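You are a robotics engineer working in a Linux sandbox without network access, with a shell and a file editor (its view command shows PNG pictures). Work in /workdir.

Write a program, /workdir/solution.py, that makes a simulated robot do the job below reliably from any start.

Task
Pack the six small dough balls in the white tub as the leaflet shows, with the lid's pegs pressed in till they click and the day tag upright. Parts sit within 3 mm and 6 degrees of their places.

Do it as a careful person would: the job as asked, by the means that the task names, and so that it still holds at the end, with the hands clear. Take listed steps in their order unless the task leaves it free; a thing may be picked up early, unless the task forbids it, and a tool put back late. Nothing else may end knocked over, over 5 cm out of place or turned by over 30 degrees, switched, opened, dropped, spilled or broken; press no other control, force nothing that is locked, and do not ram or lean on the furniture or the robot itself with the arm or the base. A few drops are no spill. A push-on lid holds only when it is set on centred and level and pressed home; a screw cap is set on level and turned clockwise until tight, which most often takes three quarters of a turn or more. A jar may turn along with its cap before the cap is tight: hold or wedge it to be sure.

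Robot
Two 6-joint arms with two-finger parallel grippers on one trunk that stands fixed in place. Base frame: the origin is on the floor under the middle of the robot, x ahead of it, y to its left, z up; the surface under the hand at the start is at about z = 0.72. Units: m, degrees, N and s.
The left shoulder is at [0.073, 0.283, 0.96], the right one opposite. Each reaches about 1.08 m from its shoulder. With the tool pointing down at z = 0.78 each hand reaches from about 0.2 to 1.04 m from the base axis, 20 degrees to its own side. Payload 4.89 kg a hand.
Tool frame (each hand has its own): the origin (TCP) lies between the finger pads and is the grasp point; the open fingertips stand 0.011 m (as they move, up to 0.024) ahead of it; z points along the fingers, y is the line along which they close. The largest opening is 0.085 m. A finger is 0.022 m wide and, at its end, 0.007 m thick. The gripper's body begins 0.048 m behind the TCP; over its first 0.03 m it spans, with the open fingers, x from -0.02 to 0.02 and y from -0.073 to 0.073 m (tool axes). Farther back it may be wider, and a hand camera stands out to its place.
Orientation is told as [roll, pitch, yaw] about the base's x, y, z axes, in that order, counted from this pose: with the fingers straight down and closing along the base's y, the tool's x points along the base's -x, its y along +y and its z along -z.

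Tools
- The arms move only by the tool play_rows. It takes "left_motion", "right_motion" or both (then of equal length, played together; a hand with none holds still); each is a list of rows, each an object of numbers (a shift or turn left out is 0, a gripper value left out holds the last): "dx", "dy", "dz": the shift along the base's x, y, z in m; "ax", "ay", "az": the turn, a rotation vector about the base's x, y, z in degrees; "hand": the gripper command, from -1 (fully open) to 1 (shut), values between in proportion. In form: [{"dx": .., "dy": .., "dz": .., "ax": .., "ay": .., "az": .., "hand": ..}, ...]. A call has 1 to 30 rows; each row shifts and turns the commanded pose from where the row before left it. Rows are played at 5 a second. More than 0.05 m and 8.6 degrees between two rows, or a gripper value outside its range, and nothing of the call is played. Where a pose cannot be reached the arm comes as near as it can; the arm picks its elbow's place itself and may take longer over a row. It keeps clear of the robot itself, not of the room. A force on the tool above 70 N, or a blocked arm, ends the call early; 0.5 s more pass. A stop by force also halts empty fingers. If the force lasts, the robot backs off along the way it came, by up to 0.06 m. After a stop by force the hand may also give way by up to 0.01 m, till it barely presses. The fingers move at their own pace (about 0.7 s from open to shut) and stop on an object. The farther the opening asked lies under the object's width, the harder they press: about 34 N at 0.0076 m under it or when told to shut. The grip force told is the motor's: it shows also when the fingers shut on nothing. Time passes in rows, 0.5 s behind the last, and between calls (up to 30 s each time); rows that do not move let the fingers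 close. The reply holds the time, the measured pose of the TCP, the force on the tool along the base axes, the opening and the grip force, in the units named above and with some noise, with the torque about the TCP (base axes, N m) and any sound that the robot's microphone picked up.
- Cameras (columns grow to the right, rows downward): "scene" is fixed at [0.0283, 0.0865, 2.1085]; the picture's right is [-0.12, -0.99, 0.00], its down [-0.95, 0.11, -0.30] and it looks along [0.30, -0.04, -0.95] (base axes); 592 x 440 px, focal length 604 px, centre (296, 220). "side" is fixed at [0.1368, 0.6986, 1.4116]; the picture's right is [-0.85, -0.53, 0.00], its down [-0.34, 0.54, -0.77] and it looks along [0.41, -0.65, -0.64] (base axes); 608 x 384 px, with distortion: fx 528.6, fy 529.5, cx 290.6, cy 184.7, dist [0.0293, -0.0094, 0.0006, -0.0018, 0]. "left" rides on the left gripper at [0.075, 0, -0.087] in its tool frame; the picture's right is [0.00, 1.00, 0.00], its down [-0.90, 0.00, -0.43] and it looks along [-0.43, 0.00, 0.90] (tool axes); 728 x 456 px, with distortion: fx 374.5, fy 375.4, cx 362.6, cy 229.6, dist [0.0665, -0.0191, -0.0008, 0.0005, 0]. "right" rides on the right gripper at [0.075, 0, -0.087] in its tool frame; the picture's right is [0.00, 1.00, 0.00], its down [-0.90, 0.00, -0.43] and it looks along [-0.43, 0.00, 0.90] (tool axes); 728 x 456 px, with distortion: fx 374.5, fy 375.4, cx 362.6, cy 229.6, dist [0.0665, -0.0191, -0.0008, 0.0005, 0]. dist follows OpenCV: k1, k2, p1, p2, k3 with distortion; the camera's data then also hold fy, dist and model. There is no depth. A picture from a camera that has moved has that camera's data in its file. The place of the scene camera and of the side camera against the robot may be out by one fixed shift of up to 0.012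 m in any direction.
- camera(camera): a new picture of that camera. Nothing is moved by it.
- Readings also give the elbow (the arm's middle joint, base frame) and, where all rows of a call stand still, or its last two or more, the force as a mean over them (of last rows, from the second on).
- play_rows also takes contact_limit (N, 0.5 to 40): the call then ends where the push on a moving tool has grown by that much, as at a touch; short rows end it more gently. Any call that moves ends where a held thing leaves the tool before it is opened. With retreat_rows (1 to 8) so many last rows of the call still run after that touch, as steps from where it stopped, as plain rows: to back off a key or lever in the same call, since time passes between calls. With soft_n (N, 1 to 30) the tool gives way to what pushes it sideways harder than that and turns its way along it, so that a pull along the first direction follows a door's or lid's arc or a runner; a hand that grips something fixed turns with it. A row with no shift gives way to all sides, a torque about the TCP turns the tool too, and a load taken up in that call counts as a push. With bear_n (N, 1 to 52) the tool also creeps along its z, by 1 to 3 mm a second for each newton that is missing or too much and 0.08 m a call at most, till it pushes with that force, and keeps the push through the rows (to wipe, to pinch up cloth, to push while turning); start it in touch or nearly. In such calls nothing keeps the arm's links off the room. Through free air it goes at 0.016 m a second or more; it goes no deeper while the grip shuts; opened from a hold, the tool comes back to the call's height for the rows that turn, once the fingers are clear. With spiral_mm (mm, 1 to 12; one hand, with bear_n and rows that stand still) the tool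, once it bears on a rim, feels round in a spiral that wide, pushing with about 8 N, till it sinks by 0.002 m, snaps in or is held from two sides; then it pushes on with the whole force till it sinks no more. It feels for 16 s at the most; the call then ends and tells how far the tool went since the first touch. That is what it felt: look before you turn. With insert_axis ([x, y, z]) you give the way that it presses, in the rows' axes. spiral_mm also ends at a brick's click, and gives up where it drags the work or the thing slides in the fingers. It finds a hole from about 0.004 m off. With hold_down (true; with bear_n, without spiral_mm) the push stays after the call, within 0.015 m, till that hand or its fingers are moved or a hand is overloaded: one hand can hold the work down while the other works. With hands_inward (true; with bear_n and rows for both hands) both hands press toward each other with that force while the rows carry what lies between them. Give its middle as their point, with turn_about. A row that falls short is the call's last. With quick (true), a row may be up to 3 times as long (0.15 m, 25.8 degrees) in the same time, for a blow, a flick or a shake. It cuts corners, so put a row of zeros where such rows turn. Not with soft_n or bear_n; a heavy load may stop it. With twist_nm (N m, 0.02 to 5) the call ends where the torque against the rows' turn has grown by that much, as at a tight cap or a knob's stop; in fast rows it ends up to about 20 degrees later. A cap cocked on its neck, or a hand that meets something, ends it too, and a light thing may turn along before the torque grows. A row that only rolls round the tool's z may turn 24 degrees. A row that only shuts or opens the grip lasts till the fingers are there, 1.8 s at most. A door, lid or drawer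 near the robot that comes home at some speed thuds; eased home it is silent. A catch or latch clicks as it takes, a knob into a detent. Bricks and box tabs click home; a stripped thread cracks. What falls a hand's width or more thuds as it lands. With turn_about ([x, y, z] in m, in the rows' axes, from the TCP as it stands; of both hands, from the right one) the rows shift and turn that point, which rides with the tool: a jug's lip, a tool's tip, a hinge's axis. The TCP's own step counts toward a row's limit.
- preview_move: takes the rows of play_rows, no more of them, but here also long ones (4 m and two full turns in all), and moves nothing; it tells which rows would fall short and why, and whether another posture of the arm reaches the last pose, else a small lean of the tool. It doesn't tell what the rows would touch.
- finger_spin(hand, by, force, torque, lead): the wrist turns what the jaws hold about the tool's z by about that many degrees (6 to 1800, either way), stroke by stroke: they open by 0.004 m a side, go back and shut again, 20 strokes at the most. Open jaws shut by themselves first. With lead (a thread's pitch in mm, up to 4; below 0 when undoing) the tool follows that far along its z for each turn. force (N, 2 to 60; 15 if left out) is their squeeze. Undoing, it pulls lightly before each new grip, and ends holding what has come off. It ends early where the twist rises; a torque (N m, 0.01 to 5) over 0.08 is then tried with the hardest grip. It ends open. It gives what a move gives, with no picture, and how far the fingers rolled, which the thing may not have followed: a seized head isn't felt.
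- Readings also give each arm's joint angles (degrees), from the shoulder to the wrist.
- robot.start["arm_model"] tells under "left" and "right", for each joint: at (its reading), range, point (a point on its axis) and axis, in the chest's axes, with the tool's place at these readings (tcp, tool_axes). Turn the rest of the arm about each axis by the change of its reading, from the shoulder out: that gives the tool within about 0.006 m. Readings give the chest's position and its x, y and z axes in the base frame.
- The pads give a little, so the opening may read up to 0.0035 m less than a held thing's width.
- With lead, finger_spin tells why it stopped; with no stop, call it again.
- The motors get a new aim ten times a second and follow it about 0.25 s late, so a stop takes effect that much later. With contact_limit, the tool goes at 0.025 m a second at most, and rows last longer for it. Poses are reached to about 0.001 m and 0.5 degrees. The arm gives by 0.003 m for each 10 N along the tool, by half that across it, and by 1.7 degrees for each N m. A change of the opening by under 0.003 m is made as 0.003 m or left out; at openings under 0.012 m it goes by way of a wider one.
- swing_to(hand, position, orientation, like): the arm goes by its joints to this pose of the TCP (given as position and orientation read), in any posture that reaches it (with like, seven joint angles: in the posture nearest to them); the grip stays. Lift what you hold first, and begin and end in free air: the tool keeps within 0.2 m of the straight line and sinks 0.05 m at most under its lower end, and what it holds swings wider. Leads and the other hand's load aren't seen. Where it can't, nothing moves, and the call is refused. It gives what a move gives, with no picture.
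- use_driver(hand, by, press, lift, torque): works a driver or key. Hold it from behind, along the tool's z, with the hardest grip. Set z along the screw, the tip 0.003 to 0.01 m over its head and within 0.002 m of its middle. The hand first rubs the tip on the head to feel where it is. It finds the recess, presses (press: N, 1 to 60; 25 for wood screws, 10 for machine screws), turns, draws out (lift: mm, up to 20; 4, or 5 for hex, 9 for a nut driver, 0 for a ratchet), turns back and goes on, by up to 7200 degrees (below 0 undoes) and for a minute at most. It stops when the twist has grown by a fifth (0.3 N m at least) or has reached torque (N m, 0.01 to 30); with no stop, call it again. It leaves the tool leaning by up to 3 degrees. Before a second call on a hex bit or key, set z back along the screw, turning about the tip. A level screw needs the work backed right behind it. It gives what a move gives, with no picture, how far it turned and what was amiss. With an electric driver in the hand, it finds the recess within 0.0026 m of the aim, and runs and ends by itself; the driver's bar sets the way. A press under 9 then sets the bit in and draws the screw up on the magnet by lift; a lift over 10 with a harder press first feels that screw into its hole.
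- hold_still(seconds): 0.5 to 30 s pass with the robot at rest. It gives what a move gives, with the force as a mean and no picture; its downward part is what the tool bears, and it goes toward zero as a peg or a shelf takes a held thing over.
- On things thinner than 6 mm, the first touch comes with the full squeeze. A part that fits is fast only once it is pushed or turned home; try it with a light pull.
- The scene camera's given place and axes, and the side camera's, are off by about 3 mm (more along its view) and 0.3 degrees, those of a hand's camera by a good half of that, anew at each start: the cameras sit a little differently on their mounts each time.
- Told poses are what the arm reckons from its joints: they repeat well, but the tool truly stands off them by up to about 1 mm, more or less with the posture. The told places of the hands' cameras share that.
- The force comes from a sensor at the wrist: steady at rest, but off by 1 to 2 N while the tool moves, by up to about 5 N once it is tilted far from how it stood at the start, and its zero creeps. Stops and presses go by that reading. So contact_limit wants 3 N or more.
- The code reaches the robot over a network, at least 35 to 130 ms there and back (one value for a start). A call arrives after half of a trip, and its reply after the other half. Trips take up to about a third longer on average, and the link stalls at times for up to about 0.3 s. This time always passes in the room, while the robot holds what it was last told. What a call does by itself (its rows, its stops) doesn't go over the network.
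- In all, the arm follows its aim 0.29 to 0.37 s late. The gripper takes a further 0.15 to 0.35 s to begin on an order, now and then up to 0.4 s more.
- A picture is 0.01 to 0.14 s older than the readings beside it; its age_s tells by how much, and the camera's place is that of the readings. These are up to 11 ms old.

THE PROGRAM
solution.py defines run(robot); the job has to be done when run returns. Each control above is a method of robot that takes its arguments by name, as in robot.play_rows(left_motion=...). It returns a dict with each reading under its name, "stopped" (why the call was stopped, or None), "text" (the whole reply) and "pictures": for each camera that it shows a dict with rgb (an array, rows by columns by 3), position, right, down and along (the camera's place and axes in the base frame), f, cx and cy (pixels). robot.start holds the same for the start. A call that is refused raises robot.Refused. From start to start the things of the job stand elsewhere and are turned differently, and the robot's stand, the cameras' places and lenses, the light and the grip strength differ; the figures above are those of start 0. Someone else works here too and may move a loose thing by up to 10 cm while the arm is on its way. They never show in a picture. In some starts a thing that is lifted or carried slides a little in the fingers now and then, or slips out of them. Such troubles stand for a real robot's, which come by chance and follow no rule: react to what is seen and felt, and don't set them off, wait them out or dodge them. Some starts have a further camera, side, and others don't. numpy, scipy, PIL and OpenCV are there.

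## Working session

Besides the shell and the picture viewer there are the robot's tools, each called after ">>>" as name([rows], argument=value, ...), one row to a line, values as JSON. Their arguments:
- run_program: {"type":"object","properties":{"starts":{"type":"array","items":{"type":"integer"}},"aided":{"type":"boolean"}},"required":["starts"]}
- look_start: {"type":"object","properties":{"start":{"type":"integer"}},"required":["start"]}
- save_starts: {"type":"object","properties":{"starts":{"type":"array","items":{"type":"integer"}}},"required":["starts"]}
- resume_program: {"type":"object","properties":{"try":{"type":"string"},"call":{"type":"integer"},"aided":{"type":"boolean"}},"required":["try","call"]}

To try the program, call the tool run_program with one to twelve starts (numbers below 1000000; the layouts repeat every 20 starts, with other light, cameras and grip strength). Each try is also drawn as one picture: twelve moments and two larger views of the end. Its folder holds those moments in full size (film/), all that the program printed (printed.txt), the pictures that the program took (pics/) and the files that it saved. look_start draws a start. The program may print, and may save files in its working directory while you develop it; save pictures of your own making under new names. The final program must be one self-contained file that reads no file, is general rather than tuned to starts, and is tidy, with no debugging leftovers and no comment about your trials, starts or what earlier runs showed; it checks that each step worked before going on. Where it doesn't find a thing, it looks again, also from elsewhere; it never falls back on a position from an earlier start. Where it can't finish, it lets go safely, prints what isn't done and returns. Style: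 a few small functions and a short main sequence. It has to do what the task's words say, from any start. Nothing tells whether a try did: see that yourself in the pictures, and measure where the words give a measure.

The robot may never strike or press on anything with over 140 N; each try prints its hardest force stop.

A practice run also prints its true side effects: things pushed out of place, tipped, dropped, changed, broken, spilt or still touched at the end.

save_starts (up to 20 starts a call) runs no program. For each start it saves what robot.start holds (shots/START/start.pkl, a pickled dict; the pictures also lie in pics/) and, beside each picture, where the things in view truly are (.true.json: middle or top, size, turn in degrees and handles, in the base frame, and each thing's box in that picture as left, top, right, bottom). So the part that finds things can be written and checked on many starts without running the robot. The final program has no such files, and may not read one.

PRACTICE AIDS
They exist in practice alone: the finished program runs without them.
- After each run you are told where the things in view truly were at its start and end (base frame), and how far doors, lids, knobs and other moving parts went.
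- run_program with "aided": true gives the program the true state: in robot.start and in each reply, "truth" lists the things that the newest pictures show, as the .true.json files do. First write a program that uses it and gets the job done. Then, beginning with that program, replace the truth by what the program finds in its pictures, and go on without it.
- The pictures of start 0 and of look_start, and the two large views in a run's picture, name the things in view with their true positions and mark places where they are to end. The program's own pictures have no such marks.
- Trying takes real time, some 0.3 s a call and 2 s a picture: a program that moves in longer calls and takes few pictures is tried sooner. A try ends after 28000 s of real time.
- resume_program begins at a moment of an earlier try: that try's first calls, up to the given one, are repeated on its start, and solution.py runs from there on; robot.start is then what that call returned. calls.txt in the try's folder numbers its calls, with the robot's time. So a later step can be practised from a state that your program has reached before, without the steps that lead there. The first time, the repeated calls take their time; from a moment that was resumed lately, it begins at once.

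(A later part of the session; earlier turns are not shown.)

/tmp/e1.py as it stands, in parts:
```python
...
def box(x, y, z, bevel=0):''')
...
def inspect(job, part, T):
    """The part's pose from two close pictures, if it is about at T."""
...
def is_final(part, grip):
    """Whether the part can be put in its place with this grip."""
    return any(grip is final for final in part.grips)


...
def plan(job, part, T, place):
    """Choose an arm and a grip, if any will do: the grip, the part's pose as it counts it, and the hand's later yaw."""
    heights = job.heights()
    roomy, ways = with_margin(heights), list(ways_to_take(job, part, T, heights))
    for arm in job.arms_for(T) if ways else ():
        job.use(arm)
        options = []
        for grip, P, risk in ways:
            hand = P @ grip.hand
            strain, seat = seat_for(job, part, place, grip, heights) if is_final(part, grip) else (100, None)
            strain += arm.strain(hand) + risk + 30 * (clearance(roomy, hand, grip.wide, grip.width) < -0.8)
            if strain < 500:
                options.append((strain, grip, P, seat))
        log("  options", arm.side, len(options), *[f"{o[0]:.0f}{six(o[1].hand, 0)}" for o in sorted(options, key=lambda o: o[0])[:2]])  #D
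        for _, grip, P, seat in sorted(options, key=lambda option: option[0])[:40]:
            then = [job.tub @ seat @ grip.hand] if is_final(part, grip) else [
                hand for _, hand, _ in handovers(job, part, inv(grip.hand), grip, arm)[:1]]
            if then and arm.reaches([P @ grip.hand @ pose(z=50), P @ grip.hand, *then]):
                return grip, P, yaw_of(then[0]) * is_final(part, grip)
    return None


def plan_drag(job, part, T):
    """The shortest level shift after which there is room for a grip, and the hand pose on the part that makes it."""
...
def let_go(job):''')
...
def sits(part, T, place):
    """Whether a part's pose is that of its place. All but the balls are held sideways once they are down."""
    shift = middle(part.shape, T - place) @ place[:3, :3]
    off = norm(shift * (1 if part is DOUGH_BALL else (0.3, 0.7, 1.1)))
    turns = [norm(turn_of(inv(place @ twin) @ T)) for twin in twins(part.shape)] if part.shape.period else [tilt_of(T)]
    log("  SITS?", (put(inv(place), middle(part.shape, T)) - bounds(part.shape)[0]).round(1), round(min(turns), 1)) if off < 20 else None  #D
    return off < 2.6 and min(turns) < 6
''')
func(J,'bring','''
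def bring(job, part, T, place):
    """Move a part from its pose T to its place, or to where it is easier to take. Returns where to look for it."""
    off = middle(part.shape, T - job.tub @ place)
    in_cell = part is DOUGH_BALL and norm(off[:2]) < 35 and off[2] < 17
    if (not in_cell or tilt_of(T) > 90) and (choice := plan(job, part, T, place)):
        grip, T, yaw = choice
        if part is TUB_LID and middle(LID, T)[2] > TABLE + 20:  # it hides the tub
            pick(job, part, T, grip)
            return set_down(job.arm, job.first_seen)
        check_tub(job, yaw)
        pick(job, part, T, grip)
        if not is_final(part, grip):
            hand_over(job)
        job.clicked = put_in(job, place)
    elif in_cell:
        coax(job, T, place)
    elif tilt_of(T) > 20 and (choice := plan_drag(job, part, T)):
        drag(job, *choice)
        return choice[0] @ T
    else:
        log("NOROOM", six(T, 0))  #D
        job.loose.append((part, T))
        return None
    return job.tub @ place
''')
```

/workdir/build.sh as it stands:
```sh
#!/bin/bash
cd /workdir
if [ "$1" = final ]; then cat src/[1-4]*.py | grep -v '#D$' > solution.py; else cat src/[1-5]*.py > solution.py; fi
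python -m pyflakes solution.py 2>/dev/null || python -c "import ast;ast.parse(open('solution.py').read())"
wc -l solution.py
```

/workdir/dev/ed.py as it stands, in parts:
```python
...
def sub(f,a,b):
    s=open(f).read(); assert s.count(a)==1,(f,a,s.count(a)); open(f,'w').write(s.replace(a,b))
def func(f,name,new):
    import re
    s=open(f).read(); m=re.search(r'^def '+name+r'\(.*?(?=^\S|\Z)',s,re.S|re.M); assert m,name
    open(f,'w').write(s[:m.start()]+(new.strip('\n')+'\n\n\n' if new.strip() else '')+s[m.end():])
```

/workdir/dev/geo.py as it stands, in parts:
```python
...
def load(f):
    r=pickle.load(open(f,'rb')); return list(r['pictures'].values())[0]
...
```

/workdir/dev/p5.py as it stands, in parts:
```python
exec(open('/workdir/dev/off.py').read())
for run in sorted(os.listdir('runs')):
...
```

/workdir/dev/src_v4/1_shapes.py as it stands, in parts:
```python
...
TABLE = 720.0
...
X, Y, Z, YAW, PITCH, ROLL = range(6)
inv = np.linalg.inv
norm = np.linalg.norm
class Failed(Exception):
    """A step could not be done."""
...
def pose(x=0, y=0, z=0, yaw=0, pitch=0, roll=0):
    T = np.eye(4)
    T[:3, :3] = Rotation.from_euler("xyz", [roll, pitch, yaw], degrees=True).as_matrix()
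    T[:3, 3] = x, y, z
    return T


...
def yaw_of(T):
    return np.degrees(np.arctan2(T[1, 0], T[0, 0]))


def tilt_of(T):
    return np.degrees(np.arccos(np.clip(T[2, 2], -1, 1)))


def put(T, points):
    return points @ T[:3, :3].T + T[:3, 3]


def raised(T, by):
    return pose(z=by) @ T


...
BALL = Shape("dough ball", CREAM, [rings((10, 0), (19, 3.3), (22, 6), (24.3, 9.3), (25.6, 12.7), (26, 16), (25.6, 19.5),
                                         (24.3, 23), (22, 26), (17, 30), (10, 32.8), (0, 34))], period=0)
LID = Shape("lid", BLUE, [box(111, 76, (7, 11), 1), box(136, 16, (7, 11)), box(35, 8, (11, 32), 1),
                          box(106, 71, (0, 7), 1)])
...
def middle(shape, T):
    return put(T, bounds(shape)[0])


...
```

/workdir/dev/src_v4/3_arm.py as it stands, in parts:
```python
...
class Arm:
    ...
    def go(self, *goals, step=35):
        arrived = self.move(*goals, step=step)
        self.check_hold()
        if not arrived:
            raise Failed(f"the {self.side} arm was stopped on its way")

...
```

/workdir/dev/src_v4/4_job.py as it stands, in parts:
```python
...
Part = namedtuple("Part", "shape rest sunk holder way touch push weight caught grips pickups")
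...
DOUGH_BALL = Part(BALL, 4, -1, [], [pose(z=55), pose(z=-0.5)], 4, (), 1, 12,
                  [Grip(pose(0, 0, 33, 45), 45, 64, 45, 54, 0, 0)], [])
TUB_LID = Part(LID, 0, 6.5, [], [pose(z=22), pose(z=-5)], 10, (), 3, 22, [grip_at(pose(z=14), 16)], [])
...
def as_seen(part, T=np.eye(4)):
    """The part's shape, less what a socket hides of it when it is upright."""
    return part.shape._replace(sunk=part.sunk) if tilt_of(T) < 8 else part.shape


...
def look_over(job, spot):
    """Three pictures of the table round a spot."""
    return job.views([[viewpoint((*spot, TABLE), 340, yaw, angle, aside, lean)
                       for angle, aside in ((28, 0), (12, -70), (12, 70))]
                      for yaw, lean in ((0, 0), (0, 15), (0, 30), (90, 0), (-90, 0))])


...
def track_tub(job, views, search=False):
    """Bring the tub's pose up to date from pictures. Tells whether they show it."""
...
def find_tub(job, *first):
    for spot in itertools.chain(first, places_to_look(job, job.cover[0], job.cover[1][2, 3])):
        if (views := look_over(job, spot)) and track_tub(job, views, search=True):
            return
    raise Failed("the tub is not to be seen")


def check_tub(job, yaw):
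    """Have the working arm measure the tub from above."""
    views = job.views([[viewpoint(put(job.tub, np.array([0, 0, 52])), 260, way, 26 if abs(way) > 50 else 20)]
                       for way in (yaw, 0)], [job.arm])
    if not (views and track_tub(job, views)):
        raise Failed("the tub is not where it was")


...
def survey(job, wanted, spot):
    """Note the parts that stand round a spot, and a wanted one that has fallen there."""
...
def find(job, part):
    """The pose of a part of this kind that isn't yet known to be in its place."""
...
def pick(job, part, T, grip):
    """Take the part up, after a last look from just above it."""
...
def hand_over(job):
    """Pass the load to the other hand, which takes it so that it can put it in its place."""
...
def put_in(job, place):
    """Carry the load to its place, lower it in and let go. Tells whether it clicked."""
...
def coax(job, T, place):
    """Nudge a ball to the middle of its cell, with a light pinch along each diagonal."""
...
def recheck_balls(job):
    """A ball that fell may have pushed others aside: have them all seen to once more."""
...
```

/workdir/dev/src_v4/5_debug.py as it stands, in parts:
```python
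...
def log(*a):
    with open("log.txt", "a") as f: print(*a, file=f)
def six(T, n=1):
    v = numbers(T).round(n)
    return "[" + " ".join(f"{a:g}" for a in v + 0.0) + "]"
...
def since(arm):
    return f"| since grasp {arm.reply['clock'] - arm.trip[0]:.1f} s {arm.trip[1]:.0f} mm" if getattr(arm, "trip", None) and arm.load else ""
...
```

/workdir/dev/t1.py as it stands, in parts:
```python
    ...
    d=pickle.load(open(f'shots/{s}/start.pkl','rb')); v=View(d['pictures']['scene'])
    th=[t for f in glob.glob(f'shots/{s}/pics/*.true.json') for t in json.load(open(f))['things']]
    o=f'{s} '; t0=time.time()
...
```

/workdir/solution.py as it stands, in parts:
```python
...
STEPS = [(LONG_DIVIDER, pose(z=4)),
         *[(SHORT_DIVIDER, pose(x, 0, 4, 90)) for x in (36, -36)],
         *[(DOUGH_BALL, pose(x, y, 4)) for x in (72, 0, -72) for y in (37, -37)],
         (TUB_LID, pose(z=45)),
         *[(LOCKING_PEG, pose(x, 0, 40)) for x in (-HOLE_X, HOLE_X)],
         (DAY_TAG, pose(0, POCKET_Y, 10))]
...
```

```bash
cd /workdir; python - <<'EOF'
s=open('/tmp/e1.py').read()
s=s[:s.index("func(J,'bring'")]
s=s.replace("yaw_of(then[0]) * is_final(part, grip)","yaw_of(then[0])")
s+='''
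func(J,'bring',\'\'\'
def carry(job, part, place, grip, T, yaw):
    """Take the part and put it in a place, which is measured by the arm that does so. Tells whether it clicked."""
    if is_final(part, grip) and not hides_tub(part, T):
        check_tub(job, yaw)
    pick(job, part, T, grip)
    if not is_final(part, grip):
        hand_over(job)
        check_tub(job, 0)
    return put_in(job, place)


def hides_tub(part, T):
    return part is TUB_LID and middle(LID, T)[2] > TABLE + 20


def bring(job, part, T, place):
    """Move a part from its pose T to a place, or else to where it is easier to take. Returns its pose as then seen."""
    off = middle(part.shape, T - job.tub @ place)
    in_cell = part is DOUGH_BALL and norm(off[:2]) < 35 and off[2] < 17
    if (not in_cell or tilt_of(T) > 90) and (choice := plan(job, part, T, place)):
        clicked = carry(job, part, place, *choice)
        return job.tub @ place if clicked else inspect(job, part, job.tub @ place)
    if in_cell:
        coax(job, T, place)
        return inspect(job, part, job.tub @ place)
    if tilt_of(T) > 20 and (choice := plan_drag(job, part, T)):
        return inspect(job, part, drag(job, *choice) @ T)
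    log("NOROOM", six(T, 0))  #D
    job.loose.append((part, T))
    return find(job, part)
\'\'\')
sub(J,\'\'\'    arm.go(raised(arm.pose, 60), step=15)
\'\'\',\'\'\'    arm.go(raised(arm.pose, 60), step=15)
    return shift
\'\'\')
func(J,'look_again',\'\'\'
def look_again(job, part):
    """After a mishap: empty the hands, and see afresh where the tub (unless the lid hides it) and the part are."""
    spot = job.arm.pose[:2, 3]
    job.ball_fell |= part is DOUGH_BALL
    let_go(job)
    if part is TUB_LID:
        track_tub(job, look_over(job, job.tub[:2, 3]), search=True)
    else:
        find_tub(job, job.tub[:2, 3])
    survey(job, part, spot)
    return find(job, part)
\'\'\')
func(J,'do_step',\'\'\'
def do_step(job):
    """Bring the next part to its place, and see that it sits there."""
    part = job.todo[0][0]
    T = first = find(job, part)
    for _ in range(ROUNDS):
        free = [number for number, (p, _) in enumerate(job.todo) if p is part]
        number = min(free, key=lambda n: min(norm(middle(part.shape, job.tub @ job.todo[n][1] - T)[:2]), 35))
        place = job.todo[number][1]
        if sits(part, T, job.tub @ place):
            job.seated.append(job.todo.pop(number))
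            if part is TUB_LID:
                job.cover = as_seen(part), place
            return
        try:
            if (T := bring(job, part, T, inv(job.tub) @ first if hides_tub(part, T) else place)) is None:
                raise Failed("it is not where it should be")
        except Failed as trouble:
            print(f"{part.shape.name}: {trouble}; looking again")
            log("FAILED", trouble, six(job.arm.pose, 0), job.arm.reply["clock"], since(job.arm))  #D
            T = look_again(job, part)
    raise Failed(f"the {part.shape.name} doesn't get to its place")
\'\'\')
sub(S,"X, Y, Z, YAW","ROUNDS = 14  # how often a part is seen to before giving up\\nX, Y, Z, YAW")
sub(J,"""    job.ball_fell = False


def run""","""

def run""")
sub(J,"""            if job.ball_fell and job.todo[0][0] is TUB_LID:
                recheck_balls(job)
""","""            if job.ball_fell and job.todo[0][0] is TUB_LID:
                recheck_balls(job)
""")
sub(J,"""    job.todo[:0] = balls
    job.loose[:0] = [(part, job.tub @ place) for part, place in balls]
""","""    job.todo[:0] = balls
    job.loose[:0] = [(part, job.tub @ place) for part, place in balls]
    for _ in balls:
        do_step(job)
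""")
sub(J,"DOUGH_BALL = Part(BALL, 4, -1, [],","DOUGH_BALL = Part(BALL, 4, -1, [box(45, 45, (0, 0))],")
sub(J,"""    free = [number for number, (p, _) in enumerate(job.todo) if p is part]""","""    free = [number for number, (p, _) in enumerate(job.todo) if p is part]""")
'''
open('/tmp/e1.py','w').write(s)
EOF
python /tmp/e1.py && ./build.sh && sed -n '/^def recheck_balls/,$p' src/4_job.py
```

```text
1453 solution.py
def recheck_balls(job):
    """A ball that fell may have pushed others aside: have them all seen to once more."""
    balls = [step for step in job.seated if step[0] is DOUGH_BALL]
    job.seated = [step for step in job.seated if step[0] is not DOUGH_BALL]
    job.todo[:0] = balls
    job.loose[:0] = [(part, job.tub @ place) for part, place in balls]
    for _ in balls:
        do_step(job)


def run(robot):
    job = Job(robot)
    try:
        find_tub(job)
        for arm in (job.other, job.arm):
            calibrate_camera(job, arm)
        while job.todo:
            if job.ball_fell and job.todo[0][0] is TUB_LID:
                recheck_balls(job)
            log("STEP", job.todo[0][0].shape.name, job.arm.reply["clock"]); keep(job)  #D
            do_step(job)
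        print("The tub is packed.")
    except (Failed, robot.Refused) as trouble:
        print(f"Stopped: {trouble}. Not in place:", ", ".join(part.shape.name for part, _ in job.todo))
        let_go(job)
    for arm in job.arms:
        arm.park()
```

```bash
cd /workdir; cat > prac.sh <<'EOF'
#!/bin/bash
# ./prac.sh "step indices" "DROPS dict"
cd /workdir; ./build.sh; printf '\nSTEPS[:] = [STEPS[i] for i in %s]\nDROPS.update(%s)\n' "$1" "$2" >> solution.py
EOF
chmod +x prac.sh; cat > lg.sh <<'EOF'
#!/bin/bash
# ./lg.sh RUN_DIR [tail]
grep -v "ranked\|  tub \|no reach\|weight\|fallen:\|felt\|force on the tool changed\|calibrated" /workdir/runs/$1/log.txt | sed 's/true-seen/ts/; s/it is not between the fingers/not held/' | tail -${2:-60} | cut -c1-${3:-150}
EOF
chmod +x lg.sh; ./prac.sh "(0,1,2)" '{"long divider":(1,1),"short divider":(1,1),"seed":1}'
```

```text
1453 solution.py
```

>>> run_program(starts=[7,12,33,14], aided=true)

```text
start 7: the program ran to its end; ended at 704 s after 376 calls; force stops 0; side effects: none; picture: runs/023_start7/film.png
truly, at the start (base frame, m): white dough tub middle [0.606, -0.145, 0.746], turned -99.0 degrees; long divider middle [0.446, -0.129, 0.743], turned -92.0 degrees; short divider middle [0.41, -0.128, 0.743], turned -92.0 degrees; short divider middle [0.374, -0.127, 0.743], turned -92.0 degrees; small dough ball middle [0.519, 0.186, 0.741], turned 78.0 degrees; small dough ball middle [0.502, 0.108, 0.741], turned 128.0 degrees; small dough ball middle [0.597, 0.169, 0.741], turned 178.0 degrees; small dough ball middle [0.58, 0.091, 0.741], turned -132.0 degrees; small dough ball middle [0.675, 0.153, 0.741], turned -82.0 degrees; small dough ball middle [0.659, 0.075, 0.741], turned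 -32.0 degrees; blue tub lid middle [0.595, -0.39, 0.736], turned 0.0 degrees; yellow day tag middle [0.4, -0.404, 0.748], turned -88.0 degrees; red locking peg middle [0.397, -0.308, 0.741], turned 92.0 degrees; red locking peg middle [0.398, -0.351, 0.741], turned 92.0 degrees; oiled steel tray middle [0.589, 0.13, 0.724], turned -102.0 degrees; peg holder middle [0.399, -0.363, 0.729], turned -88.0 degrees
truly, at the end (base frame, m): white dough tub middle [0.606, -0.145, 0.746], turned -99.0 degrees; long divider middle [0.57, -0.14, 0.726], turned -100.0 degrees; short divider middle [0.41, -0.128, 0.743], turned -92.0 degrees; short divider middle [0.374, -0.127, 0.743], turned -92.0 degrees; small dough ball middle [0.519, 0.186, 0.741], turned 78.0 degrees; small dough ball middle [0.502, 0.108, 0.741], turned 128.0 degrees; small dough ball middle [0.597, 0.169, 0.741], turned 178.0 degrees; small dough ball middle [0.58, 0.091, 0.741], turned -132.0 degrees; small dough ball middle [0.675, 0.153, 0.741], turned -82.0 degrees; small dough ball middle [0.659, 0.075, 0.741], turned -32.0 degrees; blue tub lid middle [0.595, -0.39, 0.736], turned 0.0 degrees; yellow day tag middle [0.4, -0.404, 0.748], turned -88.0 degrees; red locking peg middle [0.397, -0.308, 0.741], turned 92.0 degrees; red locking peg middle [0.398, -0.351, 0.741], turned 92.0 degrees; brown takeaway box left lid wing middle [0.528, -0.632, 0.721], turned to 0.0 degrees (shut 90.0, open 0.0); brown takeaway box left back ear middle [0.517, -0.739, 0.721], turned to 0.0 degrees (shut 90.0, open 0.0)
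truly, parts that move: brown takeaway box left lid wing turns from 90 (shut) to 0 (open) degrees: 0 at the start, 0 to 0 on the way, 0 at the end; brown takeaway box lid flap turns from 90 (shut) to 0 (open) degrees: 0 at the start, 0 to 0 on the way, 0 at the end; brown takeaway box lid turns from 90 (shut) to 0 (open) degrees: 0 at the start, 0 to 0 on the way, 0 at the end; brown takeaway box left back ear turns from 90 (shut) to 0 (open) degrees: 0 at the start, 0 to 0 on the way, 0 at the end
long divider: it is not between the fingers; looking again
long divider: it is not where it should be; looking again
long divider: it is not where it should be; looking again
long divider: it is not where it should be; looking again
long divider: it is not where it should be; looking again
Stopped: the long divider doesn't get to its place. Not in place: long divider, short divider, short divider

start 12: the program ran to its end; ended at 657 s after 375 calls; force stops 0; side effects: none; picture: runs/023_start12/film.png
truly, at the start (base frame, m): white dough tub middle [0.484, -0.004, 0.746], turned -94.0 degrees; long divider middle [0.355, -0.01, 0.743], turned -91.0 degrees; short divider middle [0.319, -0.009, 0.743], turned -91.0 degrees; short divider middle [0.283, -0.009, 0.743], turned -91.0 degrees; small dough ball middle [0.335, 0.311, 0.741], turned 106.0 degrees; small dough ball middle [0.357, 0.234, 0.741], turned 156.0 degrees; small dough ball middle [0.412, 0.332, 0.741], turned -154.0 degrees; small dough ball middle [0.434, 0.255, 0.741], turned -104.0 degrees; small dough ball middle [0.489, 0.354, 0.741], turned -54.0 degrees; small dough ball middle [0.511, 0.277, 0.741], turned -4.0 degrees; blue tub lid middle [0.445, -0.24, 0.736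], turned 0.0 degrees; yellow day tag middle [0.26, -0.267, 0.748], turned -77.0 degrees; red locking peg middle [0.239, -0.173, 0.741], turned 103.0 degrees; red locking peg middle [0.248, -0.215, 0.741], turned 103.0 degrees; leaflet middle [0.741, -0.042, 0.841], turned -97.0 degrees; rice dough plug middle [0.575, 0.645, 0.737], turned 90.0 degrees
truly, at the end (base frame, m): white dough tub middle [0.48, -0.004, 0.746], turned -94.0 degrees; long divider middle [0.49, -0.005, 0.741], turned -94.0 degrees; short divider middle [0.487, -0.041, 0.741], turned -4.0 degrees; short divider middle [0.492, 0.032, 0.741], turned -4.0 degrees; small dough ball middle [0.335, 0.311, 0.741], turned 106.0 degrees; small dough ball middle [0.357, 0.234, 0.741], turned 156.0 degrees; small dough ball middle [0.412, 0.332, 0.741], turned -154.0 degrees; small dough ball middle [0.434, 0.255, 0.741], turned -104.0 degrees; small dough ball middle [0.489, 0.354, 0.741], turned -54.0 degrees; small dough ball middle [0.511, 0.277, 0.741], turned -4.0 degrees; blue tub lid middle [0.445, -0.24, 0.736], turned 0.0 degrees; yellow day tag middle [0.26, -0.267, 0.748], turned -77.0 degrees; red locking peg middle [0.239, -0.173, 0.741], turned 103.0 degrees; red locking peg middle [0.248, -0.215, 0.741], turned 103.0 degrees; brown takeaway box back wall middle [0.49, -0.588, 0.721], turned to -0.0 degrees (shut 90.0, open 0.0); brown takeaway box left back ear middle [0.367, -0.589, 0.721], turned to 0.0 degrees (shut 90.0, open 0.0)
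truly, parts that move: brown takeaway box back wall turns from 90 (shut) to 0 (open) degrees: -0 at the start, -0 to -0 on the way, -0 at the end; brown takeaway box left back ear turns from 90 (shut) to 0 (open) degrees: 0 at the start, 0 to 0 on the way, 0 at the end; brown takeaway box lid flap turns from 90 (shut) to 0 (open) degrees: 0 at the start, 0 to 0 on the way, 0 at the end
long divider: it is not between the fingers; looking again
long divider: it is not between the fingers; looking again
short divider: it is not between the fingers; looking again
short divider: it is not between the fingers; looking again
The tub is packed.

start 33: the program ran to its end; ended at 824 s after 491 calls; force stops 0; side effects: none; picture: runs/023_start33/film.png
truly, at the start (base frame, m): white dough tub middle [0.471, -0.096, 0.746], turned -94.0 degrees; long divider middle [0.319, -0.072, 0.743], turned -77.0 degrees; short divider middle [0.284, -0.08, 0.743], turned -77.0 degrees; short divider middle [0.249, -0.088, 0.743], turned -77.0 degrees; small dough ball middle [0.348, 0.225, 0.741], turned 82.0 degrees; small dough ball middle [0.336, 0.146, 0.741], turned 132.0 degrees; small dough ball middle [0.427, 0.214, 0.741], turned -178.0 degrees; small dough ball middle [0.416, 0.135, 0.741], turned -128.0 degrees; small dough ball middle [0.506, 0.202, 0.741], turned -78.0 degrees; small dough ball middle [0.495, 0.123, 0.741], turned -28.0 degrees; blue tub lid middle [0.441, -0.341, 0.736], turned -2.0 degrees; yellow day tag middle [0.262, -0.35, 0.748], turned -87.0 degrees; red locking peg middle [0.257, -0.253, 0.741], turned 93.0 degrees; red locking peg middle [0.26, -0.296, 0.741], turned 93.0 degrees; leaflet middle [0.728, -0.147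, 0.841], turned -90.0 degrees; brown takeaway box lid flap middle [0.49, -0.487, 0.721], turned to 0.0 degrees (shut 90.0, open 0.0)
truly, at the end (base frame, m): white dough tub middle [0.464, -0.096, 0.746], turned -96.0 degrees; long divider middle [0.473, -0.096, 0.741], turned 84.0 degrees; short divider middle [0.514, -0.101, 0.726], turned -90.0 degrees; short divider middle [0.479, -0.128, 0.741], turned 85.0 degrees; small dough ball middle [0.348, 0.225, 0.741], turned 82.0 degrees; small dough ball middle [0.336, 0.146, 0.741], turned 132.0 degrees; small dough ball middle [0.427, 0.214, 0.741], turned -178.0 degrees; small dough ball middle [0.416, 0.135, 0.741], turned -128.0 degrees; small dough ball middle [0.506, 0.202, 0.741], turned -78.0 degrees; small dough ball middle [0.495, 0.123, 0.741], turned -28.0 degrees; blue tub lid middle [0.441, -0.341, 0.736], turned -2.0 degrees; yellow day tag middle [0.262, -0.35, 0.748], turned -87.0 degrees; red locking peg middle [0.257, -0.253, 0.741], turned 93.0 degrees; red locking peg middle [0.26, -0.296, 0.741], turned 93.0 degrees; red seal ring middle [0.495, 0.625, 0.724], turned 90.0 degrees; brown takeaway box left lid wing middle [0.378, -0.582, 0.721], turned to 0.0 degrees (shut 90.0, open 0.0)
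truly, parts that move: brown takeaway box lid flap turns from 90 (shut) to 0 (open) degrees: 0 at the start, 0 to 0 on the way, 0 at the end; brown takeaway box left lid wing turns from 90 (shut) to 0 (open) degrees: 0 at the start, 0 to 0 on the way, 0 at the end; brown takeaway box lid turns from 90 (shut) to 0 (open) degrees: 0 at the start, 0 to 0 on the way, 0 at the end
long divider: it is not between the fingers; looking again
short divider: it is not between the fingers; looking again
short divider: it doesn't go in; looking again
Stopped: the short divider doesn't get to its place. Not in place: short divider, short divider

start 14: the program ran to its end; ended at 543 s after 324 calls; force stops 0; side effects: none; picture: runs/023_start14/film.png
truly, at the start (base frame, m): white dough tub middle [0.534, 0.003, 0.746], turned -92.0 degrees; long divider middle [0.404, -0.014, 0.743], turned -95.0 degrees; short divider middle [0.368, -0.011, 0.743], turned -95.0 degrees; short divider middle [0.332, -0.007, 0.743], turned -95.0 degrees; small dough ball middle [0.404, 0.316, 0.741], turned 83.0 degrees; small dough ball middle [0.395, 0.237, 0.741], turned 133.0 degrees; small dough ball middle [0.484, 0.306, 0.741], turned -177.0 degrees; small dough ball middle [0.474, 0.227, 0.741], turned -127.0 degrees; small dough ball middle [0.563, 0.297, 0.741], turned -77.0 degrees; small dough ball middle [0.553, 0.217, 0.741], turned -27.0 degrees; blue tub lid middle [0.535, -0.236, 0.736], turned 1.0 degrees; yellow day tag middle [0.291, -0.276, 0.748], turned -119.0 degrees; red locking peg middle [0.339, -0.191, 0.741], turned 61.0 degrees; red locking peg middle [0.318, -0.229, 0.741], turned 61.0 degrees; brown takeaway box lid flap middle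 [0.54, -0.387, 0.721], turned to 0.0 degrees (shut 90.0, open 0.0); oiled steel tray middle [0.479, 0.267, 0.724], turned -97.0 degrees
truly, at the end (base frame, m): white dough tub middle [0.533, 0.003, 0.746], turned -92.0 degrees; long divider middle [0.542, 0.003, 0.741], turned 88.0 degrees; short divider middle [0.541, -0.033, 0.745], turned -2.0 degrees; short divider middle [0.51, 0.013, 0.726], turned -91.0 degrees; small dough ball middle [0.404, 0.316, 0.741], turned 83.0 degrees; small dough ball middle [0.395, 0.237, 0.741], turned 133.0 degrees; small dough ball middle [0.484, 0.306, 0.741], turned -177.0 degrees; small dough ball middle [0.474, 0.227, 0.741], turned -127.0 degrees; small dough ball middle [0.563, 0.297, 0.741], turned -77.0 degrees; small dough ball middle [0.553, 0.217, 0.741], turned -27.0 degrees; blue tub lid middle [0.535, -0.236, 0.736], turned 1.0 degrees; yellow day tag middle [0.291, -0.276, 0.748], turned -119.0 degrees; red locking peg middle [0.339, -0.191, 0.741], turned 61.0 degrees; red locking peg middle [0.318, -0.229, 0.741], turned 61.0 degrees; brown takeaway box left back ear middle [0.417, -0.589, 0.721], turned to 0.0 degrees (shut 90.0, open 0.0); brown takeaway box left side middle [0.417, -0.697, 0.721], turned to 0.0 degrees (shut 90.0, open 0.0)
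truly, parts that move: brown takeaway box lid flap turns from 90 (shut) to 0 (open) degrees: 0 at the start, 0 to 0 on the way, 0 at the end; brown takeaway box left back ear turns from 90 (shut) to 0 (open) degrees: 0 at the start, 0 to 0 on the way, 0 at the end; brown takeaway box left side turns from 90 (shut) to 0 (open) degrees: 0 at the start, 0 to 0 on the way, 0 at the end; brown takeaway box lid turns from 90 (shut) to 0 (open) degrees: 0 at the start, 0 to 0 on the way, 0 at the end
long divider: it is not between the fingers; looking again
short divider: it is not between the fingers; looking again
Stopped: the short divider doesn't get to its place. Not in place: short divider, short divider
```

```bash
cd /workdir; for s in 7 12 33 14; do echo "== $s"; ./lg.sh 023_start$s 200 140 | grep -v "options.* 0$" | awk 'p!=substr($0,1,22){print} {p=substr($0,1,22)}' | head -48; done
```

```text
== 7
STEP long divider 66.3
 SURVEY long divider [ 452. -125.]
  inspect long divider [446.3 -128.3 726 -91.7 0 0] level 0.97 | ts [-0.3 -0.7  0. ] tilt 0
  options right 30 14[0 0 38 0 0 0] 18[15 0 38 0 0 0]
  last look [0 0.2 0 0 0 0] 0.96 1.0 | ts [-0.1 -0.7  0. ] tilt 0
  gripped 0 4.0 34.4 [0.  0.  0.5]
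PRACTICE DROP long divider 3 [0 0 117 -180 -4 0]
FAILED not held [615 -146 837 81 -4 0] 117.6 | since grasp 7.6 s 236 mm
 SURVEY long divider [ 615. -146.]
  inspect long divider [584.4 -141.9 726.1 80.4 0 -90] FREE 0.95 | ts [-0.6  0.1 -0.1] tilt 90
  dragged [34.7 -28.7 0 0 0 0] [603.1 -168.5 747.7 -9.8 -0.3 -0.2] [-1.5 -1.2  3.4]
  inspect long divider [577 -184.6 726.5 80.4 0 -90] FREE 0.17 | ts [ 6.8 42.8 -0.5] tilt 90
FAILED it is not where it should be [599 -189 875 80 0 0] 179.6 
 SURVEY long divider [ 599. -189.]
  inspect long divider [584.3 -142.1 726.1 -99.6 0 90] FREE 0.94 | ts [-0.5  0.3 -0.1] tilt 90
  dragged [34.7 -28.7 0 0 0 0] [603.1 -168.4 747.8 -9.7 0 0.1] [-1.5  0.2  3.8]
  inspect long divider [584.6 -139.6 726.3 -99.6 0 90] FREE 0.25 | ts [-0.9 -2.2 -0.3] tilt 90
FAILED it is not where it should be [599 -188 875 81 0 0] 244.6 
 SURVEY long divider [ 599. -188.]
  inspect long divider [584.5 -142.1 725.8 -99.6 0 90] FREE 0.95 | ts [-0.7  0.3  0.2] tilt 90
  dragged [34.7 -28.7 0 0 0 0] [602.3 -169.1 747.7 -9.5 0.2 0] [-3.5  0.4  6.2]
  inspect long divider [584.5 -141.9 726 80.4 0 -90] FREE 0.57 | ts [-0.7  0.1 -0. ] tilt 90
  dragged [34.7 -28.7 0 0 0 0] [602.4 -168.4 747.7 -9.9 0.1 0] [-0.8  0.8  2.1]
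  inspect long divider [584.3 -141.7 726.4 -99.6 0 90] FREE 0.58 | ts [-0.5 -0.1 -0.4] tilt 90
  dragged [34.7 -28.7 0 0 0 0] [603.5 -168.4 748 -9.8 0.3 -0.1] [-0.4  0.1 -0.1]
  inspect long divider [584.4 -146.4 725.8 80.5 0 -58.5] FREE 0.66 | ts [-1.1  4.  -8.7] tilt 90
  dragged [11.6 -9.5 0 0 0 0] [581.6 -154 751.7 -9.7 -0.1 -0.1] [-2.3  0.8  4.8]
  inspect long divider [585.9 -142 726.3 80.5 0 -90] FREE 0.79 | ts [-0.2 -0.9 -0.3] tilt 90
  dragged [34.7 -28.6 0 0 0 0] [604 -168.3 747.6 -9.4 0 -0.1] [-1.   0.   3.2]
  inspect long divider [586.1 -142 726.2 -99.5 0 90] FREE 0.64 | ts [-0.3 -0.8 -0.2] tilt 90
  dragged [34.7 -28.6 0 0 0 0] [603.9 -168.5 747.8 -9.7 0 0.3] [-0.3  0.5  2.2]
  inspect long divider [586.1 -141.9 726.3 80.5 0 -90] FREE 0.62 | ts [-0.3 -0.9 -0.3] tilt 90
  dragged [34.7 -28.6 0 0 0 0] [604 -167.8 748 -9.6 0 0.1] [-0.9  0.8  2.6]
  inspect long divider [586.2 -142.2 726.5 80.5 0 -90] FREE 0.64 | ts [-0.5 -0.6 -0.5] tilt 90
  dragged [34.7 -28.6 0 0 0 0] [604.7 -168.8 747.9 -9.7 0 -0.2] [-0.9  0.6  3.1]
  inspect long divider [586.3 -141.9 726.1 80.5 0 -90] FREE 0.64 | ts [-0.6 -0.9 -0.1] tilt 90
  dragged [34.7 -28.6 0 0 0 0] [604.3 -167.8 747.5 -9.3 0 -0.1] [-0.6  0.7  3. ]
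  inspect long divider [576.8 -198.7 726.2 -99.5 0 90] FREE 0.2 | ts [ 9.  55.9 -0.2] tilt 90
FAILED it is not where it should be [601 -188 875 80 0 0] 538.5 
 SURVEY long divider [ 601. -188.]
  inspect long divider [586.3 -142.1 726.6 -99.5 0.1 91] FREE 0.93 | ts [-0.5 -0.7 -0.3] tilt 90
  dragged [34.7 -28.6 0 0 0 0] [604.5 -168.3 747.9 -9.4 -0.2 -0.1] [-0.2  0.2  0.3]
  inspect long divider [587.1 -142.3 726.4 80.1 0 -90] FREE 0.69 | ts [-0.4 -0.6 -0.4] tilt 90
  dragged [29.6 -5.1 0 0 0 0] [600 -144.4 750.5 -9.7 -0.1 0.2] [-0.2  0.2  0.1]
  inspect long divider [548.2 -168.8 726.5 80.1 0 90] FREE 0.24 | ts [ 5.1 31.7 -0.5] tilt 90
FAILED it is not where it should be [690 -180 876 80 0 0] 628.8 
 SURVEY long divider [ 690. -180.]
  inspect long divider [587.2 -142.2 725.9 80.2 0 -90] FREE 0.87 | ts [-0.5 -0.7  0.1] tilt 90
== 12
STEP long divider 69.0
 SURVEY long divider [351. -24.]
  inspect long divider [355.5 -9.8 726 -90.6 0 0] level 0.82 | ts [-0.5 -0.2  0. ] tilt 0
  options right 30 10[0 0 38 0 0 0] 15[-15 0 38 0 0 0]
  last look [0 -0.2 0 0 0 0] 0.59 1.0 | ts [-0.7 -0.2  0. ] tilt 0
  gripped 0 4.1 33.8 [ 0.3 -0.2  0.3]
PRACTICE DROP long divider 2 [0 1 117 180 -4 0]
FAILED not held [493 -5 837 86 -4 0] 123.4 | since grasp 7.8 s 204 mm
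 SURVEY long divider [493.  -5.]
  inspect long divider [472.5 -22.4 752.8 -104.4 -13.7 93.3] FREE 0.82 | ts [ 0.   0.4 -0.8] tilt 92
  options right 58 152[-20 18 17 180 0 90] 157[-20 18 17 180 0 90]
  last look [0 -0.7 0 -0.1 0 0] 0.88 1.0 | ts [-0.6  0.6 -0.9] tilt 92
  gripped 0 34.0 36.9 [-0.2  0.   0.2]
    ! right row 14 (right hand): the held thing left the tool; the comm [] [481.9 -6.7 879.3 24.1 4 29.6] [2.  0.1 1.1] 0.0
FAILED not held [482 -7 879 24 4 30] 186.1 | since grasp 9.3 s 121 mm
 SURVEY long divider [482.  -7.]
  inspect long divider [438.4 -22.7 753.2 74.2 14.3 91.3] FREE 0.78 | ts [-0.7  0.5  0.1] tilt 87
  options right 68 153[20 18 17 0 0 -90] 158[20 18 17 0 0 -90]
  last look [0 0.2 0 0 0 0] 0.81 0.99 | ts [-0.6  0.4  0.1] tilt 87
  gripped 0 34.0 36.4 [-0.6  0.9  0.4]
  in hand 4.0 [2.7 0.  2.5] -0.3 1.0 | true in hand [-0.1 -0.6  0.1] tilt 40
    depth [ 0.8  1.4 -0.5] False
  inspect long divider [492 -6.4 724 -93.9 0 0] level 0.88 | ts [1.  1.4 0. ] tilt 0
  SITS? [1.  0.5 0. ] 0.1
STEP short divider 309.2
  inspect short divider [282.7 -9.2 726 -90.6 0 0] level 0.92 | ts [0.3 0.2 0. ] tilt 0
  options left 26 14[-20 0 38 0 0 0] 14[20 0 38 0 0 0]
  last look [0 -0.3 0 0 0 0] 0.36 0.97 | ts [0.6 0.2 0. ] tilt 0
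  gripped 0 4.1 33.1 [-0.3 -0.1  0.2]
PRACTICE DROP short divider 2 [17 -115 112 47 -3 0]
FAILED not held [376 -15 832 -47 -3 0] 344.6 | since grasp 8.3 s 163 mm
 SURVEY short divider [376. -15.]
  inspect short divider [641.1 -125.9 813.3 -73.7 25.3 137.8] FREE 0.12 | ts [-307.6  114.9  -58.9] tilt 8
  options left 26 22[-20 0 38 0 0 0] 22[20 0 38 0 0 0]
  last look [0 -0.1 0 0 0 0] 0.38 0.98 | ts [ 1.3  0.7 -0.8] tilt 8
  gripped 0 4.1 33.5 [ 0.2 -0.3  0.2]
    depth [-1.2 -0.2  0.4] False
  inspect short divider [486.9 -41.9 724 -4.3 0 0] level 0.85 | ts [2.1 0.9 0. ] tilt 1
  SITS? [-0.4 -0.4  0. ] 0.0
STEP short divider 437.3
 SURVEY short divider [270.  -2.]
  inspect short divider [305.5 -17 740 -90.2 0 90] FREE 0.94 | ts [ 1.5 -0.1 -0. ] tilt 90
  options left 72 104[0 18 17 0 0 -90] 111[-28 18 17 0 0 -90]
  last look [0 -0.3 0 0 0 0] 0.97 1.0 | ts [ 1.8 -0.1 -0. ] tilt 90
  gripped 0 34.0 37.5 [-0.1  0.   0.3]
  in hand 1.7 [1.5 0.  0.3] 0.2 0.84 | true in hand [ 0.6 -0.4  0.2] tilt 45
PRACTICE DROP short divider 3 [-36 -50 113 90 -5 0]
FAILED not held [444 34 833 -4 -5 0] 532.9 | since grasp 291.5 s 1676 mm
== 33
STEP long divider 65.1
 SURVEY long divider [313. -81.]
  inspect long divider [319.5 -72 726 -77.5 0 0] level 0.92 | ts [-0.5 -0.   0. ] tilt 0
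  options right 30 13[0 0 38 0 0 0] 17[15 0 38 0 0 0]
  last look [0 0.3 0 0 0 0] 0.35 1.0 | ts [-0.2  0.   0. ] tilt 0
  gripped 0 4.0 27.8 [-0.3  0.8  0.8]
PRACTICE DROP long divider 2 [0 0 115 180 -4 0]
FAILED not held [480 -97 835 86 -4 0] 119.8 | since grasp 7.6 s 230 mm
 SURVEY long divider [480. -97.]
  inspect long divider [617.6 -284.2 806.3 81.6 44.6 44.9] FREE 0.1 | ts [-272.7  192.6  -89.9] tilt 79
 SURVEY long divider [355. -92.]
  inspect long divider [287 -104.7 818.5 -80.8 5.4 -121.1] FREE 0.26 | ts [ 56.8  16.5 -84.8] tilt 79
 SURVEY long divider [480   0]
  inspect long divider [621.1 -54.5 819.7 63.1 50.7 119.4] FREE 0.13 | ts [-273.3  -18.   -89.4] tilt 79
 SURVEY long divider [ 480 -300]
  inspect long divider [655.5 -283.6 811.2 -96.7 0 90] FREE 0.01 | ts [-280.6  196.7  -86.2] tilt 79
 SURVEY long divider [300   0]
  inspect long divider [375.4 -83.6 722.4 95.2 -0.1 -79.5] FREE 0.9 | ts [-0.8  0.1 -0.5] tilt 79
  dragged [-2.7 29.9 0 0 0 0] [356.9 -55.1 751.2 5.3 -0.2 0.2] [ 1.1 -0.7  4.7]
  inspect long divider [373.5 -54 722.7 95.7 0 -82.5] FREE 0.87 | ts [0.2 0.7 0.1] tilt 79
  options right 6 153[-90 24 17 180 0 90] 161[-90 24 17 0 0 -90]
  last look [0 0.3 0 0 0 0] 0.84 1.0 | ts [0.5 0.7 0. ] tilt 79
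  gripped 0 34.1 30.4 [-0.7  0.8  3.1]
  in hand 2.5 [ 1.1 -0.   1.7] -0.3 0.31 | true in hand [0.9 0.5 0.1] tilt 42
    depth [-0.1  1.7  0.2] False
  inspect long divider [481.1 -97 724 -94.1 0 0] level 0.81 | ts [-1.1  1.   0. ] tilt 0
  SITS? [0.6 0.1 0. ] 0.2
STEP short divider 393.7
  inspect short divider [284.3 -80.4 726 -77.5 0 0] level 0.9 | ts [-0.3  0.4  0. ] tilt 0
  options left 22 12[-20 0 38 0 0 0] 13[20 0 38 0 0 0]
  last look [0 -0.1 0 0 0 0] 0.88 1.0 | ts [-0.2  0.4  0. ] tilt 0
  gripped 0 4.0 27.3 [-0.2 -0.3 -0.1]
PRACTICE DROP short divider 9 [36 -20 115 90 -6 0]
FAILED not held [459 -131 835 -4 -6 0] 429.4 | since grasp 8.6 s 257 mm
 SURVEY short divider [ 459. -131.]
  inspect short divider [505.2 -99.8 726.1 91.7 0 90] FREE 0.93 | ts [-1.2  1.2 -0.1] tilt 90
NOROOM [505 -100 726 92 0 90]
  inspect short divider [249.7 -88.2 726 -77.4 0 0] level 0.79 | ts [-0.7  0.2  0. ] tilt 0
  options left 26 12[-20 0 38 0 0 0] 12[20 0 38 0 0 0]
  last look [0 -0.5 0 0 0 0] 0.37 0.98 | ts [-0.1  0.3  0. ] tilt 0
  gripped 0 4.0 26.7 [-0.5 -0.5 -0.1]
    depth [-0.9 -0.4  3.4] False
  inspect short divider [478.6 -132.4 727.4 -4.6 -2.4 0.2] FREE 0.65 | ts [-1.9  0.3 -0.4] tilt 2
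  SITS? [1.  0.2 3.4] 2.4
  options left 28 17[-20 0 38 0 0 0] 17[20 0 38 0 0 0]
  last look [0 -0.1 0 0.1 0 0] 0.59 1.0 | ts [-1.9  0.5 -0.4] tilt 2
  gripped 0 4.0 27.4 [-1.1 -0.1  0.2]
    depth [-0.7 -0.1  3.5] False
== 14
STEP long divider 66.7
 SURVEY long divider [394. -20.]
  inspect long divider [402.9 -14.2 726 -95.4 0 0] level 0.72 | ts [1.1 0.2 0. ] tilt 0
  options right 30 11[0 0 38 0 0 0] 15[-15 0 38 0 0 0]
  last look [0 0 0 0 0 0] 0.57 1.0 | ts [1.1 0.2 0. ] tilt 0
  gripped 0 3.8 35.1 [-0.2  0.3  0.4]
PRACTICE DROP long divider 1 [1 0 116 -180 -4 0]
FAILED not held [543 1 836 88 -4 0] 119.2 | since grasp 7.7 s 207 mm
 SURVEY long divider [543.   1.]
  inspect long divider [440 -16.8 733.1 95.9 -6.6 -86.2] FREE 0.88 | ts [ 0.8  0.7 -0.2] tilt 90
  options right 28 136[-90 18 17 180 0 90] 143[-90 18 17 0 0 -90]
  last look [0 0.1 0 0.1 0 0] 0.9 1.0 | ts [ 0.9  0.7 -0.2] tilt 90
  gripped 0 34.6 38.9 [-0.4  0.   0.7]
  in hand 2.8 [-2.1 -0.  -1.7] 0.1 0.82 | true in hand [-0.2 -0.2 -0.5] tilt 48
    depth [ 0.3  1.7 -0.3] False
  inspect long divider [543.2 2.9 724 -91.7 0 0] level 0.78 | ts [-0.2  0.1  0. ] tilt 0
  SITS? [-0.3  0.3  0. ] 0.1
STEP short divider 268.4
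  inspect short divider [331.9 -6.9 726 -95.1 0 0] level 0.91 | ts [ 0.1 -0.1  0. ] tilt 0
  options left 26 15[-20 0 38 0 0 0] 15[20 0 38 0 0 0]
  last look [0 0.1 0 0 0 0] 0.79 0.99 | ts [ 0. -0.  0.] tilt 0
  gripped 0 3.8 34.9 [ 0.7 -0.4 -1.3]
PRACTICE DROP short divider 9 [37 -22 114 90 -5 0]
FAILED not held [520 -34 834 -2 -5 0] 302.9 | since grasp 9.3 s 258 mm
 SURVEY short divider [520. -34.]
  inspect short divider [678 13.1 807.3 -82.8 41.9 116.9] FREE 0.25 | ts [-181.4  -42.3  -19.6] tilt 41
 SURVEY short divider [496. -44.]
  inspect short divider [678.3 11.9 802.4 -82.2 42.1 116.9] FREE 0.26 | ts [-181.6  -40.9  -14.7] tilt 41
 SURVEY short divider [355. -23.]
  inspect short divider [368.4 -10.5 726.3 84.8 0.2 -7.7] FREE 0.74 | ts [-0.1 -0.7 -0.1] tilt 8
  options left 26 22[-20 0 38 0 0 0] 22[20 0 38 0 0 0]
  last look [0 0.4 0 0 0 0] 0.37 0.99 | ts [-0.4 -0.7 -0.2] tilt 8
  gripped 0 3.8 35.0 [ 0.  -0.7  0.2]
    depth [-1.1  0.2  4. ] False
  inspect short divider [493.8 13 725.8 -91.4 0 -90] FREE 0.77 | ts [-0.7  0.4  0.2] tilt 90
NOROOM [494 13 726 -91 0 -90]
  inspect short divider [493.1 13.3 726.7 -91.2 0 -90] FREE 0.7 | ts [-0.1  0.  -0.7] tilt 90
NOROOM [493 13 727 -91 0 -90]
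  inspect short divider [492.9 13.3 727.2 88.8 0 90] FREE 0.7 | ts [ 0.1  0.1 -1.2] tilt 90
NOROOM [493 13 727 89 0 90]
  inspect short divider [493.4 13.3 726.4 88.7 0 90] FREE 0.69 | ts [-0.4  0.1 -0.4] tilt 90
NOROOM [493 13 726 89 0 90]
  inspect short divider [493.2 13.4 726.6 88.8 0 90] FREE 0.69 | ts [-0.2 -0.  -0.6] tilt 90
NOROOM [493 13 727 89 0 90]
  inspect short divider [493.2 13.2 726.5 88.7 0 90] FREE 0.66 | ts [-0.2  0.2 -0.5] tilt 90
NOROOM [493 13 726 89 0 90]
  inspect short divider [493.3 13.2 726.6 88.8 0 90] FREE 0.69 | ts [-0.2  0.2 -0.6] tilt 90
NOROOM [493 13 727 89 0 90]
```

```bash
cd /workdir; cat > dev/p6.py <<'EOF'
exec(open('/workdir/dev/off.py').read())
for s in sorted(os.listdir('shots'),key=int):
    ts={}
    for f in glob.glob(f'shots/{s}/pics/*.true.json'):
        d=json.load(open(f)); d=d if isinstance(d,list) else d['things']
        for t in d: ts[t['name']]=t
    if 'leaflet' not in ts: continue
    t=ts['white dough tub']; T=pose(*np.array(t['centre'])*1000,t['yaw'])@pose(0,9,-26)
    print(s,*[(n[:7],put(inv(T),np.array(ts[n]['centre'])*1000).round()[:2],round(ts[n]['yaw']-t['yaw'])) for n in ('leaflet','oiled steel tray') if n in ts],[ts[n]['size'] for n in ts if 'tray' in n or 'rack' in n or 'holder' in n] if s=='0' else '')
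EOF
python dev/p6.py | head -22
```

```text
0 ('leaflet', array([ 42., 243.]), 6) []
2 ('leaflet', array([-81., 265.]), -11) ('oiled s', array([-308.,  -89.]), 28) 
4 ('leaflet', array([-103.,  242.]), 5) 
6 ('leaflet', array([ 85., 250.]), -8) 
8 ('leaflet', array([ 78., 249.]), 4) ('oiled s', array([-256., -135.]), -6) 
9 ('leaflet', array([ 20., 275.]), 1) ('oiled s', array([-287.,  -42.]), 10) 
10 ('leaflet', array([  3., 280.]), -4) ('oiled s', array([-291.,  -35.]), -18) 
12 ('leaflet', array([ 20., 250.]), -3) 
13 ('leaflet', array([ 33., 251.]), 4) ('oiled s', array([-266.,  -78.]), -4) 
15 ('leaflet', array([-80., 217.]), 1) 
17 ('leaflet', array([ 31., 243.]), 4) 
```

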